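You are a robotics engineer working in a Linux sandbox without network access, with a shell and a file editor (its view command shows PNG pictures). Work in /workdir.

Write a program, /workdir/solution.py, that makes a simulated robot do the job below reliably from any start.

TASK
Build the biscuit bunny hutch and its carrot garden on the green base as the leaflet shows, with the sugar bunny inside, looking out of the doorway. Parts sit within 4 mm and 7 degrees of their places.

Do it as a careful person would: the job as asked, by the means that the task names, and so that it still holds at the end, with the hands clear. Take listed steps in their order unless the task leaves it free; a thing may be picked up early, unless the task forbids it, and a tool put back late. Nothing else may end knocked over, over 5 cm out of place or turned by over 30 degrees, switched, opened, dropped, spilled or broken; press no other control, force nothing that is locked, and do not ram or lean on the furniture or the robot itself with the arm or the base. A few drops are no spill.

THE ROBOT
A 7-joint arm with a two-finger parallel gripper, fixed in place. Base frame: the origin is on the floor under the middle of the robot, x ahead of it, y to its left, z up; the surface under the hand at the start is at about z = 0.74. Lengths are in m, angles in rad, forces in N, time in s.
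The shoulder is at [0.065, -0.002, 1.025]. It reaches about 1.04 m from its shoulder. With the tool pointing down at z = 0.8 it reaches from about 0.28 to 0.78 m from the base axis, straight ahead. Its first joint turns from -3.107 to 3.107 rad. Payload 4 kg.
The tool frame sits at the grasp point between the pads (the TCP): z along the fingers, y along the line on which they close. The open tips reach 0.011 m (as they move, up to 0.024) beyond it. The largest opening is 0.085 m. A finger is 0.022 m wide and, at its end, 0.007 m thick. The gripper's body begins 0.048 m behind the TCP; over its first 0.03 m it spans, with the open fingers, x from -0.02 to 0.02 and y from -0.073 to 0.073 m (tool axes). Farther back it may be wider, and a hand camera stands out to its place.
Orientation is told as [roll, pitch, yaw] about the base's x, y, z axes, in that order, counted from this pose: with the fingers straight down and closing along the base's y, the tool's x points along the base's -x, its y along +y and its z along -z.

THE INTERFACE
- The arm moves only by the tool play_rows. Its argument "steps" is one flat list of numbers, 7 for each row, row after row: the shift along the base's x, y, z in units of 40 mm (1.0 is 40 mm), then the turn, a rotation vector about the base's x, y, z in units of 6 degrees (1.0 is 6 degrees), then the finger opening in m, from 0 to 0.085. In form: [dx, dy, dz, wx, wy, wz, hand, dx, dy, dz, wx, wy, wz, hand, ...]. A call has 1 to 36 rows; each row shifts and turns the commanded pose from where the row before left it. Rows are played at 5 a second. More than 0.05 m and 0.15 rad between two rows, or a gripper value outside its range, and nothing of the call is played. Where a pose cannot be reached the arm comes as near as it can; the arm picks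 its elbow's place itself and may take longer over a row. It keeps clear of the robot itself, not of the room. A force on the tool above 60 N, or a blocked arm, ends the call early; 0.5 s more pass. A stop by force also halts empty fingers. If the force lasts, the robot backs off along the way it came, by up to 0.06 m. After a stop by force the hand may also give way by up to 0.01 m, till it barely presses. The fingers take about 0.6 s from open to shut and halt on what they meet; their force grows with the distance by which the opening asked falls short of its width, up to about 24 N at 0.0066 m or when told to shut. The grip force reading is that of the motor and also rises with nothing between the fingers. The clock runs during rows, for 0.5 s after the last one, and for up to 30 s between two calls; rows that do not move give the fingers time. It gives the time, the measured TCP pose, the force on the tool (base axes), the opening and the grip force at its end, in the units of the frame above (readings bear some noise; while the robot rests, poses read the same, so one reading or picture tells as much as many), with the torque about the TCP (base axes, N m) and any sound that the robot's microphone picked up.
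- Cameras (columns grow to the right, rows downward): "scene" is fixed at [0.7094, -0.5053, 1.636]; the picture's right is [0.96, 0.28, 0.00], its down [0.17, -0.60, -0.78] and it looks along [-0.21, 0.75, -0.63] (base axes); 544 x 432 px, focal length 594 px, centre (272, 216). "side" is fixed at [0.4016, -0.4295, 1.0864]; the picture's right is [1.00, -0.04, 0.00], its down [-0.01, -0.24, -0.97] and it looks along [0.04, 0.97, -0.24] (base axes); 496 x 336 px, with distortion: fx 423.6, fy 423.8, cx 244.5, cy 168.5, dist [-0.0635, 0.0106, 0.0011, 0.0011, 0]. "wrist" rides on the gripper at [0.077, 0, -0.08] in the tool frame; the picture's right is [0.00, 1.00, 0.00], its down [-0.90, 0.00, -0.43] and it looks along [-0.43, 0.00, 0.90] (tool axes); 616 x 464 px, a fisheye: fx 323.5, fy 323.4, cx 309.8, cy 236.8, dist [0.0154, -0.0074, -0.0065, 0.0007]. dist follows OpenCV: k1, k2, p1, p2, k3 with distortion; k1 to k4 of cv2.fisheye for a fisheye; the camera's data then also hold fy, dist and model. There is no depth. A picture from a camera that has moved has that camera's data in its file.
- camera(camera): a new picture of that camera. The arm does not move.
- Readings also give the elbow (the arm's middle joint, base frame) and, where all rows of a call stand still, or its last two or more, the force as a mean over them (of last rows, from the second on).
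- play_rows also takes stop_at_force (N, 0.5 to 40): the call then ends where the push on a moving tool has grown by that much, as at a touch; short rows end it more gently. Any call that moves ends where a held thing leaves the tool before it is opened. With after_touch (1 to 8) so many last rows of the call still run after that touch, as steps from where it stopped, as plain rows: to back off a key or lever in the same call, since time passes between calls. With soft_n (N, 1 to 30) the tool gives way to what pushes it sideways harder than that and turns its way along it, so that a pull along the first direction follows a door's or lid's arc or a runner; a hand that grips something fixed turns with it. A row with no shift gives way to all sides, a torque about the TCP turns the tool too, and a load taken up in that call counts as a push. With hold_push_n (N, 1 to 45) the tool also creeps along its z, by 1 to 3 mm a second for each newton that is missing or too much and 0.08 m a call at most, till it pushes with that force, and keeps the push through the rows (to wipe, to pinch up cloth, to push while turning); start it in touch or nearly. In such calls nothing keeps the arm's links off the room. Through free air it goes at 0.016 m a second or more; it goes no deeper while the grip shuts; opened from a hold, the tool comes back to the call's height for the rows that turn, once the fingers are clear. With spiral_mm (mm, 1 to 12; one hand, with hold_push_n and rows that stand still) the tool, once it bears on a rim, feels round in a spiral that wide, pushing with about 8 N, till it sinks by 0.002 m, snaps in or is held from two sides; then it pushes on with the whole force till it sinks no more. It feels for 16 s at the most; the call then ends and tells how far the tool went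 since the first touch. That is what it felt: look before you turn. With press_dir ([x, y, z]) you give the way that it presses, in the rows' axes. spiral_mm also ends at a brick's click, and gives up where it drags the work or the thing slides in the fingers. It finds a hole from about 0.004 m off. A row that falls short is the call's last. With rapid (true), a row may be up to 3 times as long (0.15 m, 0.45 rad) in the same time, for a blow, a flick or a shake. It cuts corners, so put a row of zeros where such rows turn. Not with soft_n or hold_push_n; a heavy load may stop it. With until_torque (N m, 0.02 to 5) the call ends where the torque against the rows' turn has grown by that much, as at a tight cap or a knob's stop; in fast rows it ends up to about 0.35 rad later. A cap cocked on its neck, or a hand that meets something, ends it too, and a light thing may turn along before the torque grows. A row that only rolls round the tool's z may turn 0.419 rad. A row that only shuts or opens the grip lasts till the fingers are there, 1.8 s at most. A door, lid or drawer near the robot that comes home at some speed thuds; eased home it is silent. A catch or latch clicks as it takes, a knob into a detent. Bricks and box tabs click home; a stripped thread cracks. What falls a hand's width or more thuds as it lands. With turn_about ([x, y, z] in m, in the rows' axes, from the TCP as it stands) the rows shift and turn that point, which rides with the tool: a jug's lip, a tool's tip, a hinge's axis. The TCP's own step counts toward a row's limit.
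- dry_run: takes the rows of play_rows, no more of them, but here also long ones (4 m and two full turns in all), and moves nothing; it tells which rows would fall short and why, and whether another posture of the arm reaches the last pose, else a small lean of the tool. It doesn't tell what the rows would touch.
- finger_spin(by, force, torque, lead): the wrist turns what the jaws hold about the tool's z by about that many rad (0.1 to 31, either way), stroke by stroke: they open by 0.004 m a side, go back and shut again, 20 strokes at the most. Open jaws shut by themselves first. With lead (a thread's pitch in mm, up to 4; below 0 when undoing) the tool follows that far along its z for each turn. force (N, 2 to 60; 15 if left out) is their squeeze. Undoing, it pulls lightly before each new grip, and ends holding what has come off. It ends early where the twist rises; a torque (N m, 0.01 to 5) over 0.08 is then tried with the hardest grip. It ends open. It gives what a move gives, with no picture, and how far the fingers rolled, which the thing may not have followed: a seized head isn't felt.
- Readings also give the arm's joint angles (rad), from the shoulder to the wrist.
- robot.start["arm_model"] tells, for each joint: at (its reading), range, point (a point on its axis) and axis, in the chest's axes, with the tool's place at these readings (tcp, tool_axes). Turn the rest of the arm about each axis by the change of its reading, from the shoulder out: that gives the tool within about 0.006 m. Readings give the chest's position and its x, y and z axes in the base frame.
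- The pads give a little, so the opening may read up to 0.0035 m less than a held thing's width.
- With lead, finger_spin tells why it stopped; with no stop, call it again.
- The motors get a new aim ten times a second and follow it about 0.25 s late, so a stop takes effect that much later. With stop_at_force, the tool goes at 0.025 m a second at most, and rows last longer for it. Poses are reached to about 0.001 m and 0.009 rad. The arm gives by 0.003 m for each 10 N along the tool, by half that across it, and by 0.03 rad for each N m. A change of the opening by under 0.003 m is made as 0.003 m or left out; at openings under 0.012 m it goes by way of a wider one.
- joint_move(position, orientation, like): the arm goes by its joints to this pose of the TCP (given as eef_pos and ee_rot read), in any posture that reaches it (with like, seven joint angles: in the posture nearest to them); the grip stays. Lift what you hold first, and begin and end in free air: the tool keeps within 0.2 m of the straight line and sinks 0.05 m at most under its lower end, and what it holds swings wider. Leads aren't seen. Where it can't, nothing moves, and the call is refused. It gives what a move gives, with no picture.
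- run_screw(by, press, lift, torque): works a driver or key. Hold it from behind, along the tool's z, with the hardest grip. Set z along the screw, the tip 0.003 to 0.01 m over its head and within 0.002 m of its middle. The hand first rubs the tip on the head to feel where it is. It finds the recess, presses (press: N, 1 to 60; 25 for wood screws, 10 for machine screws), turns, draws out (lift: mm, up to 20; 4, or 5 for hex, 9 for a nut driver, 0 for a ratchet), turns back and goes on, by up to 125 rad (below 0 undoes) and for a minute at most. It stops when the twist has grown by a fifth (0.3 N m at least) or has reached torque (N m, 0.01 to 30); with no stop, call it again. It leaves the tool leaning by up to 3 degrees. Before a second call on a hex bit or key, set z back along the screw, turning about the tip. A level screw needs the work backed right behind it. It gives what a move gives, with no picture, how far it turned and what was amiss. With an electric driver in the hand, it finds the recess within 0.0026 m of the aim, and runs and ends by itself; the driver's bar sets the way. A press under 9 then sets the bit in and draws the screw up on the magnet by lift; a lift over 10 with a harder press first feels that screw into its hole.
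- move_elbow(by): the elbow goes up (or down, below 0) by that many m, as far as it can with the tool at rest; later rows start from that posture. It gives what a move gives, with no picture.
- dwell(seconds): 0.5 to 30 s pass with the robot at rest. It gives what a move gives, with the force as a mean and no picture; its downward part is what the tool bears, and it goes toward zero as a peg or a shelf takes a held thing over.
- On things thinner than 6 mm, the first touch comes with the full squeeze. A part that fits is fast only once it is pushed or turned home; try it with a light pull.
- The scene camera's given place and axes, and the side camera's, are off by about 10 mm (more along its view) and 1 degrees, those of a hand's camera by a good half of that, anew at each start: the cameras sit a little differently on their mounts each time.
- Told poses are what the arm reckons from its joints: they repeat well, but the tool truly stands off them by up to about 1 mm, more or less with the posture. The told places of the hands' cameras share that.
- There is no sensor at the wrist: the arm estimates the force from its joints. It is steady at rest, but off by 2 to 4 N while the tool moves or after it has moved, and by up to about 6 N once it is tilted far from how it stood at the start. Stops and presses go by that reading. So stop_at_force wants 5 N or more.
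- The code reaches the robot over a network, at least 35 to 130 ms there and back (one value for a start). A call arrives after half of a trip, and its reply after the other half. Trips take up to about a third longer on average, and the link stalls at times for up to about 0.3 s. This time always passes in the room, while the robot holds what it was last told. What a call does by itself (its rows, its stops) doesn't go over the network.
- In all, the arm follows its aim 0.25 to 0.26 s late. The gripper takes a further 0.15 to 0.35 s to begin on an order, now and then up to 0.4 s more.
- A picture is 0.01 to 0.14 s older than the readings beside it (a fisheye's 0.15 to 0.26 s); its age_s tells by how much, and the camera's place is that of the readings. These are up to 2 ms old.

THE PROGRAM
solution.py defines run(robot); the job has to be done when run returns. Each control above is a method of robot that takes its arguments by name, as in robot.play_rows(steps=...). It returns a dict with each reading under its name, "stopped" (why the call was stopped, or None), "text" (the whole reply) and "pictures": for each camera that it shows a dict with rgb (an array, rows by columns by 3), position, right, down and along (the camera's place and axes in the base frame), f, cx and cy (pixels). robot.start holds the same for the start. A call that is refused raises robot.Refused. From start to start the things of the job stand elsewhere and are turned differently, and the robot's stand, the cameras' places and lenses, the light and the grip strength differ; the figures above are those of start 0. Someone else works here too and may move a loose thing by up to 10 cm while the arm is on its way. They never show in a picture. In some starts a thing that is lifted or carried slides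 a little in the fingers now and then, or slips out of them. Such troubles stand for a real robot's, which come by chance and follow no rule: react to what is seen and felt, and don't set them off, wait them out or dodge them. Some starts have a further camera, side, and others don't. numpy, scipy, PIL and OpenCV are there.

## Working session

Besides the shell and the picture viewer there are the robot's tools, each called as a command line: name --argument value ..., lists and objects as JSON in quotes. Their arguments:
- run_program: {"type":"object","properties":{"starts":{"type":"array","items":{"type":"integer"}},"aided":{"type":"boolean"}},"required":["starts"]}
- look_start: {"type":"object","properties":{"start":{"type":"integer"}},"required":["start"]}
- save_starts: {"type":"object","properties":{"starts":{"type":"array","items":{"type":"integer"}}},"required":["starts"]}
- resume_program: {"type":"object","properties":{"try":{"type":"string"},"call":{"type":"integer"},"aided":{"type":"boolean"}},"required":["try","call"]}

Start 0 reads:
time: 0.0
eef_pos: [0.194, 0.4166, 1.0758]
ee_rot: [0.0, 0.0, 0.0]
force: [0.0, 0.0, 0.0]
wrist_torque: [0.0, 0.0, 0.0]
finger_gap: 0.0852
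grip_force: 0.1
joint angles: [1.26, 0.304, 0.005, 1.398, -0.002, 1.44, 1.887]
elbow: [0.104, 0.1181, 1.4261]
chest position: [-0.0002, 0.0001, 1.0249]
chest axes: [[1.0, 0.0, 0.0], [0.0, 1.0, 0.0], [0.0, 0.0, 1.0]]
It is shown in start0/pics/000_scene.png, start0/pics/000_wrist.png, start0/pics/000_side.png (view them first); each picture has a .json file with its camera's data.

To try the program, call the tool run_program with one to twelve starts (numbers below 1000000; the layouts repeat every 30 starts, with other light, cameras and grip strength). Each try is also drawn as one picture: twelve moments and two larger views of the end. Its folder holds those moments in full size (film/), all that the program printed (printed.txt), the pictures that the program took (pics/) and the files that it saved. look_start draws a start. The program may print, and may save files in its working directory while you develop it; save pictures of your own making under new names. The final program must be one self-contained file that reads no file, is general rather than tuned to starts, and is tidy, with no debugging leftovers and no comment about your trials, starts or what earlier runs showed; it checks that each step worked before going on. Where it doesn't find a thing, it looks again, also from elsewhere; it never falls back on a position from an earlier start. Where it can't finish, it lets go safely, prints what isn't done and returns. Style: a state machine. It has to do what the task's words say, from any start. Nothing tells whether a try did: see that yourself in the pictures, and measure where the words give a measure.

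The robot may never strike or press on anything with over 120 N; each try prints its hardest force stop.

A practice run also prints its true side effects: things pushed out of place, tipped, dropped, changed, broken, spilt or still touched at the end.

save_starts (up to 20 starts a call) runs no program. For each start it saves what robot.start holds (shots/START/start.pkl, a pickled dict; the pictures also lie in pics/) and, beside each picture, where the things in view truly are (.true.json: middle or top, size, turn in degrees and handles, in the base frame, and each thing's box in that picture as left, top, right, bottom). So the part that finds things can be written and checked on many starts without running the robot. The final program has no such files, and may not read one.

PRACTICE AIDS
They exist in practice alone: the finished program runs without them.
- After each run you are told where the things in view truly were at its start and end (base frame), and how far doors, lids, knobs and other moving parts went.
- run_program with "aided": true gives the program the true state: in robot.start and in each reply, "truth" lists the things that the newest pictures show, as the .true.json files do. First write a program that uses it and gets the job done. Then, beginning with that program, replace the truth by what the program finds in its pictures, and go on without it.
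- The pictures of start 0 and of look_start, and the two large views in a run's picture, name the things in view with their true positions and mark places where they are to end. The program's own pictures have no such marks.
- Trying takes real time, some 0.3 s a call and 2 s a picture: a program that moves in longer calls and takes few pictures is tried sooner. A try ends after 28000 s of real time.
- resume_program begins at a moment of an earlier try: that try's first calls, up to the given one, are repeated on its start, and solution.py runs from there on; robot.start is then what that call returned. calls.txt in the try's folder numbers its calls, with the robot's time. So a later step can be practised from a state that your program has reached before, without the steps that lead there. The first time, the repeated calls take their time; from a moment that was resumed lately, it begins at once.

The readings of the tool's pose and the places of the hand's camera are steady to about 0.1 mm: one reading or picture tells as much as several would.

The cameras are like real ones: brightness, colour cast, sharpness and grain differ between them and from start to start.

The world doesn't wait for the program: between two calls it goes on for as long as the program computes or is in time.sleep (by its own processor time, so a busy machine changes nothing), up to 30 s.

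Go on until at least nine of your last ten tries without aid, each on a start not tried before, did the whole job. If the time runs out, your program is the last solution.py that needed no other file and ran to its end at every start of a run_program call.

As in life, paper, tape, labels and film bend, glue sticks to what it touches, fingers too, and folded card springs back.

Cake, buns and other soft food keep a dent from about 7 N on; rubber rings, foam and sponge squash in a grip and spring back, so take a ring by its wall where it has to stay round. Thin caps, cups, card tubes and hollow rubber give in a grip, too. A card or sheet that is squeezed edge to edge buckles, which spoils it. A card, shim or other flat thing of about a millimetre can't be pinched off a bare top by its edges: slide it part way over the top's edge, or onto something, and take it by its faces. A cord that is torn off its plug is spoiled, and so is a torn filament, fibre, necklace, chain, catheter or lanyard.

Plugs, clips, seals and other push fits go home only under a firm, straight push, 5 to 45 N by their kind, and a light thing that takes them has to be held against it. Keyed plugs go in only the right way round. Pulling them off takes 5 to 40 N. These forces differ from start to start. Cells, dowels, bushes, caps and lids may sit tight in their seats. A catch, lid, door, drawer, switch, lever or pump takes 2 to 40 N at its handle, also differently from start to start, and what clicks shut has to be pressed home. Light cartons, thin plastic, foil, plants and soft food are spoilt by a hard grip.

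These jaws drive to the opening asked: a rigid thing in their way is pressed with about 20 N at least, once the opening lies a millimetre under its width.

```bash
cd /workdir; ls -laR . | head -50; cat start0/pics/*.json; nproc; free -g; python3 -c "import cv2, scipy, numpy; print(cv2.__version__, scipy.__version__, numpy.__version__)"; python3 --version; pip list 2>/dev/null
```

```text
.:
total 16
drwxr-xr-x  4 agent agent 4096 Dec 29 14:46 .
drwxr-xr-x 22 root  root  4096 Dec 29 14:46 ..
drwxr-xr-x  2 agent agent 4096 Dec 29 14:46 pics
drwxr-xr-x  3 agent agent 4096 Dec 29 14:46 start0

./pics:
total 8
drwxr-xr-x 2 agent agent 4096 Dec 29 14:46 .
drwxr-xr-x 4 agent agent 4096 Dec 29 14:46 ..

./start0:
total 12
drwxr-xr-x 3 agent agent 4096 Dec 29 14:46 .
drwxr-xr-x 4 agent agent 4096 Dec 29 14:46 ..
drwxr-xr-x 2 agent agent 4096 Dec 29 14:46 pics

./start0/pics:
total 1016
drwxr-xr-x 2 agent agent   4096 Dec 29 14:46 .
drwxr-xr-x 3 agent agent   4096 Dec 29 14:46 ..
-rw-r--r-- 1 agent agent    196 Jan  1  1970 000_scene.json
-rw-r--r-- 1 agent agent 381195 Jan  1  1970 000_scene.png
-rw-r--r-- 1 agent agent    277 Jan  1  1970 000_side.json
-rw-r--r-- 1 agent agent 220102 Jan  1  1970 000_side.png
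-rw-r--r-- 1 agent agent    271 Jan  1  1970 000_wrist.json
-rw-r--r-- 1 agent agent 412657 Jan  1  1970 000_wrist.png
{"position": [0.7094, -0.5053, 1.636], "right": [0.9613, 0.2757, 0.0], "down": [0.1731, -0.6037, -0.7782], "along": [-0.2145, 0.748, -0.6281], "f": 593.5, "cx": 272.0, "cy": 216.0, "age_s": 0.119}{"position": [0.4016, -0.4295, 1.0864], "right": [0.9993, -0.0362, 0.0], "down": [-0.0088, -0.2436, -0.9698], "along": [0.0352, 0.9692, -0.2437], "f": 423.6, "cx": 244.5, "cy": 168.5, "fy": 423.8, "dist": [-0.0635, 0.0106, 0.0011, 0.0011, 0], "model": "radial", "age_s": 0.096}{"position": [0.1175, 0.4167, 1.1555], "right": [0.0014, 1.0, -0.001], "down": [0.9032, -0.0008, 0.4292], "along": [0.4292, -0.0014, -0.9032], "f": 323.5, "cx": 309.8, "cy": 236.8, "fy": 323.4, "dist": [0.0154, -0.0074, -0.0065, 0.0007], "model": "fisheye", "age_s": 0.2}2
               total        used        free      shared  buff/cache   available
Mem:               3           0           3           0           0           3
Swap:              0           0           0
4.12.0 1.16.1 2.3.5
Python 3.13.15
```

View /workdir/start0/pics/000_scene.png

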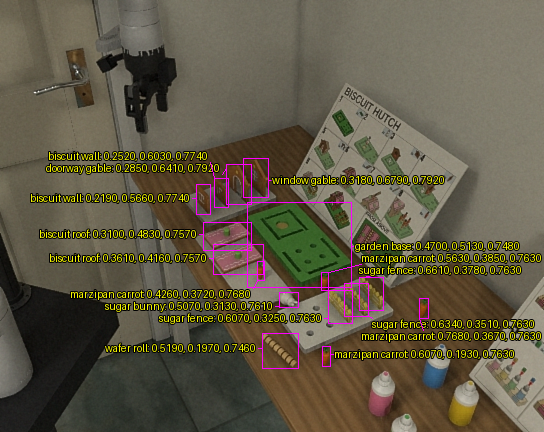

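View /workdir/start0/pics/000_wrist.png

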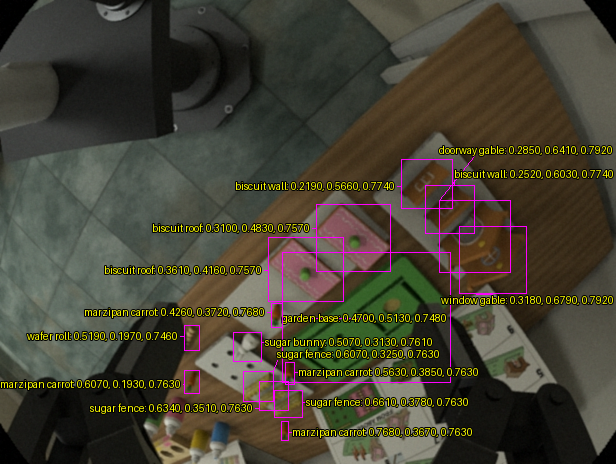

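View /workdir/start0/pics/000_side.png

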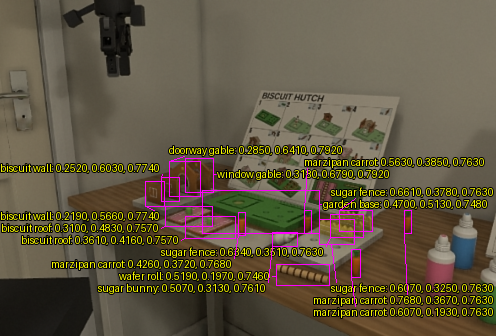

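save_starts --starts '[0,1,2,3,4,5,6,7,8,9,10,11,12,13,14,15,16,17,18,19]'

```text
shots/0: start.pkl, pics/000_scene.true.json, pics/000_wrist.true.json, pics/000_side.true.json
shots/1: start.pkl, pics/000_scene.true.json, pics/000_wrist.true.json, pics/000_side.true.json
shots/2: start.pkl, pics/000_scene.true.json, pics/000_wrist.true.json, pics/000_side.true.json
shots/3: start.pkl, pics/000_scene.true.json, pics/000_wrist.true.json, pics/000_side.true.json
shots/4: start.pkl, pics/000_scene.true.json, pics/000_wrist.true.json, pics/000_side.true.json
shots/5: start.pkl, pics/000_scene.true.json, pics/000_wrist.true.json, pics/000_side.true.json
shots/6: start.pkl, pics/000_scene.true.json, pics/000_wrist.true.json, pics/000_side.true.json
shots/7: start.pkl, pics/000_scene.true.json, pics/000_wrist.true.json, pics/000_side.true.json
shots/8: start.pkl, pics/000_scene.true.json, pics/000_wrist.true.json, pics/000_side.true.json
shots/9: start.pkl, pics/000_scene.true.json, pics/000_wrist.true.json, pics/000_side.true.json
shots/10: start.pkl, pics/000_scene.true.json, pics/000_wrist.true.json, pics/000_side.true.json
shots/11: start.pkl, pics/000_scene.true.json, pics/000_wrist.true.json, pics/000_side.true.json
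shots/12: start.pkl, pics/000_scene.true.json, pics/000_wrist.true.json, pics/000_side.true.json
shots/13: start.pkl, pics/000_scene.true.json, pics/000_wrist.true.json, pics/000_side.true.json
shots/14: start.pkl, pics/000_scene.true.json, pics/000_wrist.true.json, pics/000_side.true.json
shots/15: start.pkl, pics/000_scene.true.json, pics/000_wrist.true.json, pics/000_side.true.json
shots/16: start.pkl, pics/000_scene.true.json, pics/000_wrist.true.json, pics/000_side.true.json
shots/17: start.pkl, pics/000_scene.true.json, pics/000_wrist.true.json, pics/000_side.true.json
shots/18: start.pkl, pics/000_scene.true.json, pics/000_wrist.true.json, pics/000_side.true.json
shots/19: start.pkl, pics/000_scene.true.json, pics/000_wrist.true.json, pics/000_side.true.json
```

```bash
cd /workdir; ls -R shots/0; cat shots/0/pics/000_scene.true.json; python3 -c "
import pickle
d=pickle.load(open('shots/0/start.pkl','rb'))
for k,v in d.items():
    if k=='pictures':
        for c,p in v.items(): print(c,{a:(b if a!='rgb' else b.shape) for a,b in p.items()})
    else: print(k,':',v)
"
```

```text
shots/0:
pics
start.pkl

shots/0/pics:
000_scene.json
000_scene.png
000_scene.true.json
000_side.json
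000_side.png
000_side.true.json
000_wrist.json
000_wrist.png
000_wrist.true.json
{"time_s": 0.0, "things": [{"name": "garden base", "centre": [0.47, 0.513, 0.748], "size": [0.256, 0.132, 0.016], "yaw": -45.0, "tilt": 0, "foot_top_z": [0.74, 0.756], "box": [247, 202, 351, 287]}, {"name": "window gable", "centre": [0.318, 0.679, 0.792], "size": [0.113, 0.007, 0.096], "yaw": -41.0, "tilt": 0, "foot_top_z": [0.744, 0.84], "box": [243, 158, 268, 197]}, {"name": "doorway gable", "centre": [0.285, 0.641, 0.792], "size": [0.113, 0.007, 0.096], "yaw": -41.0, "tilt": 0, "foot_top_z": [0.744, 0.84], "box": [226, 164, 251, 204]}, {"name": "biscuit wall", "centre": [0.252, 0.603, 0.774], "size": [0.058, 0.007, 0.06], "yaw": -41.0, "tilt": 0, "foot_top_z": [0.744, 0.804], "box": [214, 178, 228, 207]}, {"name": "biscuit wall", "centre": [0.219, 0.566, 0.774], "size": [0.058, 0.007, 0.06], "yaw": -41.0, "tilt": 0, "foot_top_z": [0.744, 0.804], "box": [196, 184, 210, 214]}, {"name": "sugar fence", "centre": [0.661, 0.378, 0.763], "size": [0.072, 0.007, 0.038], "yaw": -45.0, "tilt": 0, "foot_top_z": [0.744, 0.782], "box": [359, 277, 383, 310]}, {"name": "sugar fence", "centre": [0.634, 0.351, 0.763], "size": [0.072, 0.007, 0.038], "yaw": -45.0, "tilt": 0, "foot_top_z": [0.744, 0.782], "box": [344, 283, 368, 316]}, {"name": "sugar fence", "centre": [0.607, 0.325, 0.763], "size": [0.072, 0.007, 0.038], "yaw": -45.0, "tilt": 0, "foot_top_z": [0.744, 0.782], "box": [328, 290, 352, 323]}, {"name": "marzipan carrot", "centre": [0.563, 0.385, 0.763], "size": [0.015, 0.015, 0.047], "yaw": -120.0, "tilt": 0, "foot_top_z": [0.74, 0.787], "box": [321, 272, 328, 290]}, {"name": "marzipan carrot", "centre": [0.768, 0.367, 0.763], "size": [0.015, 0.015, 0.047], "yaw": -140.0, "tilt": 0, "foot_top_z": [0.74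, 0.787], "box": [419, 298, 428, 318]}, {"name": "marzipan carrot", "centre": [0.426, 0.372, 0.768], "size": [0.015, 0.015, 0.047], "yaw": 110.0, "tilt": 0, "foot_top_z": [0.745, 0.792], "box": [257, 261, 264, 280]}, {"name": "marzipan carrot", "centre": [0.607, 0.193, 0.763], "size": [0.015, 0.015, 0.047], "yaw": -137.0, "tilt": 0, "foot_top_z": [0.74, 0.787], "box": [322, 346, 330, 366]}, {"name": "biscuit roof", "centre": [0.31, 0.483, 0.757], "size": [0.054, 0.098, 0.023], "yaw": 139.0, "tilt": 0, "foot_top_z": [0.745, 0.768], "box": [203, 222, 251, 250]}, {"name": "biscuit roof", "centre": [0.361, 0.416, 0.757], "size": [0.054, 0.098, 0.023], "yaw": -43.0, "tilt": 0, "foot_top_z": [0.745, 0.768], "box": [213, 244, 263, 274]}, {"name": "wafer roll", "centre": [0.519, 0.197, 0.746], "size": [0.013, 0.09, 0.013], "yaw": -123.0, "tilt": 0, "foot_top_z": [0.74, 0.753], "box": [262, 333, 298, 368]}, {"name": "sugar bunny", "centre": [0.507, 0.313, 0.761], "size": [0.026, 0.026, 0.051], "yaw": 49.0, "tilt": 63, "foot_top_z": [0.736, 0.786], "box": [279, 292, 298, 307]}]}stopped : None
text : time: 0.0
eef_pos: [0.194, 0.4166, 1.0758]
ee_rot: [0.0, 0.0, 0.0]
force: [0.0, 0.0, 0.0]
wrist_torque: [0.0, 0.0, 0.0]
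finger_gap: 0.0852
grip_force: 0.1
joint angles: [1.26, 0.304, 0.005, 1.398, -0.002, 1.44, 1.887]
elbow: [0.104, 0.1181, 1.4261]
chest position: [-0.0002, 0.0001, 1.0249]
chest axes: [[1.0, 0.0, 0.0], [0.0, 1.0, 0.0], [0.0, 0.0, 1.0]]
time : 0.0
eef_pos : [0.194, 0.4166, 1.0758]
ee_rot : [0.0, 0.0, 0.0]
force : [0.0, 0.0, 0.0]
wrist_torque : [0.0, 0.0, 0.0]
finger_gap : 0.0852
grip_force : 0.1
joint angles : [1.26, 0.304, 0.005, 1.398, -0.002, 1.44, 1.887]
elbow : [0.104, 0.1181, 1.4261]
chest position : [-0.0002, 0.0001, 1.0249]
chest axes : [[1.0, 0.0, 0.0], [0.0, 1.0, 0.0], [0.0, 0.0, 1.0]]
scene {'position': array([ 0.7094, -0.5053,  1.636 ]), 'right': array([0.9613, 0.2757, 0.    ]), 'down': array([ 0.1731, -0.6037, -0.7782]), 'along': array([-0.2145,  0.748 , -0.6281]), 'f': 593.5, 'cx': 272.0, 'cy': 216.0, 'age_s': 0.119, 'rgb': (432, 544, 3)}
wrist {'position': array([0.1175, 0.4167, 1.1555]), 'right': array([ 0.0014,  1.    , -0.001 ]), 'down': array([ 9.032e-01, -8.000e-04,  4.292e-01]), 'along': array([ 0.4292, -0.0014, -0.9032]), 'f': 323.5, 'cx': 309.8, 'cy': 236.8, 'fy': 323.4, 'dist': array([ 0.0154, -0.0074, -0.0065,  0.0007]), 'model': 'fisheye', 'age_s': 0.2, 'rgb': (464, 616, 3)}
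side {'position': array([ 0.4016, -0.4295,  1.0864]), 'right': array([ 0.9993, -0.0362,  0.    ]), 'down': array([-0.0088, -0.2436, -0.9698]), 'along': array([ 0.0352,  0.9692, -0.2437]), 'f': 423.6, 'cx': 244.5, 'cy': 168.5, 'fy': 423.8, 'dist': array([-0.0635,  0.0106,  0.0011,  0.0011,  0.    ]), 'model': 'radial', 'age_s': 0.096, 'rgb': (336, 496, 3)}
arm_model : {'at': [1.26048, 0.30421, 0.00559, 1.39749, -0.00209, 1.4399, 1.88688], 'range': [[-3.05433, 3.05433], [-2.19911, 2.19911], [-3.05433, 3.05433], [0.03491, 2.53073], [-3.05433, 3.05433], [-2.04204, 2.04204], [-3.05433, 3.05433]], 'point': [[0.06, 0.0, -0.1284], [0.0651, -0.0016, 0.0], [0.0904, 0.0564, 0.2007], [0.1036, 0.1184, 0.4014], [0.1618, 0.3168, 0.3742], [0.1942, 0.4167, 0.3604], [0.194, 0.4168, 0.1929]], 'axis': [[0.0, 0.0, 1.0], [-0.9522, 0.3053, 0.0], [-0.0915, -0.2853, -0.9541], [-0.9506, 0.3105, -0.0017], [-0.308, -0.9424, 0.1305], [-0.9505, 0.3107, 0.0003], [0.0003, -0.0002, 1.0]], 'slides': [False, False, False, False, False, False, False], 'tcp': [0.194, 0.4168, 0.0509], 'tool_axes': [[-1.0, -0.0002, 0.0003], [-0.0002, 1.0, 0.0002], [-0.0003, 0.0002, -1.0]]}
```

```bash
cd /workdir; mkdir -p view; python3 -c "
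from PIL import Image
im=Image.open('shots/0/pics/000_scene.png'); im.crop((170,70,490,390)).resize((1280,1280),Image.LANCZOS).save('view/a.png')
im=Image.open('shots/0/pics/000_side.png'); im.crop((130,80,450,300)).resize((1440,990),Image.LANCZOS).save('view/b.png')
im=Image.open('shots/0/pics/000_wrist.png'); im.crop((160,110,580,464)).resize((1470,1239),Image.LANCZOS).save('view/c.png')
ims=[Image.open(f'shots/{i}/pics/000_scene.png') for i in range(20)]
print([i.size for i in ims])
for k in range(0,20,6):
    W=Image.new('RGB',(3*600,2*480))
    for j,im in enumerate(ims[k:k+6]): W.paste(im,((j%3)*600,(j//3)*480))
    W.save(f'view/scenes{k}.png')
"
```

```text
[(544, 432), (544, 432), (544, 432), (544, 432), (544, 432), (544, 432), (544, 432), (544, 432), (544, 432), (544, 432), (544, 432), (544, 432), (544, 432), (544, 432), (544, 432), (544, 432), (544, 432), (544, 432), (544, 432), (544, 432)]
```

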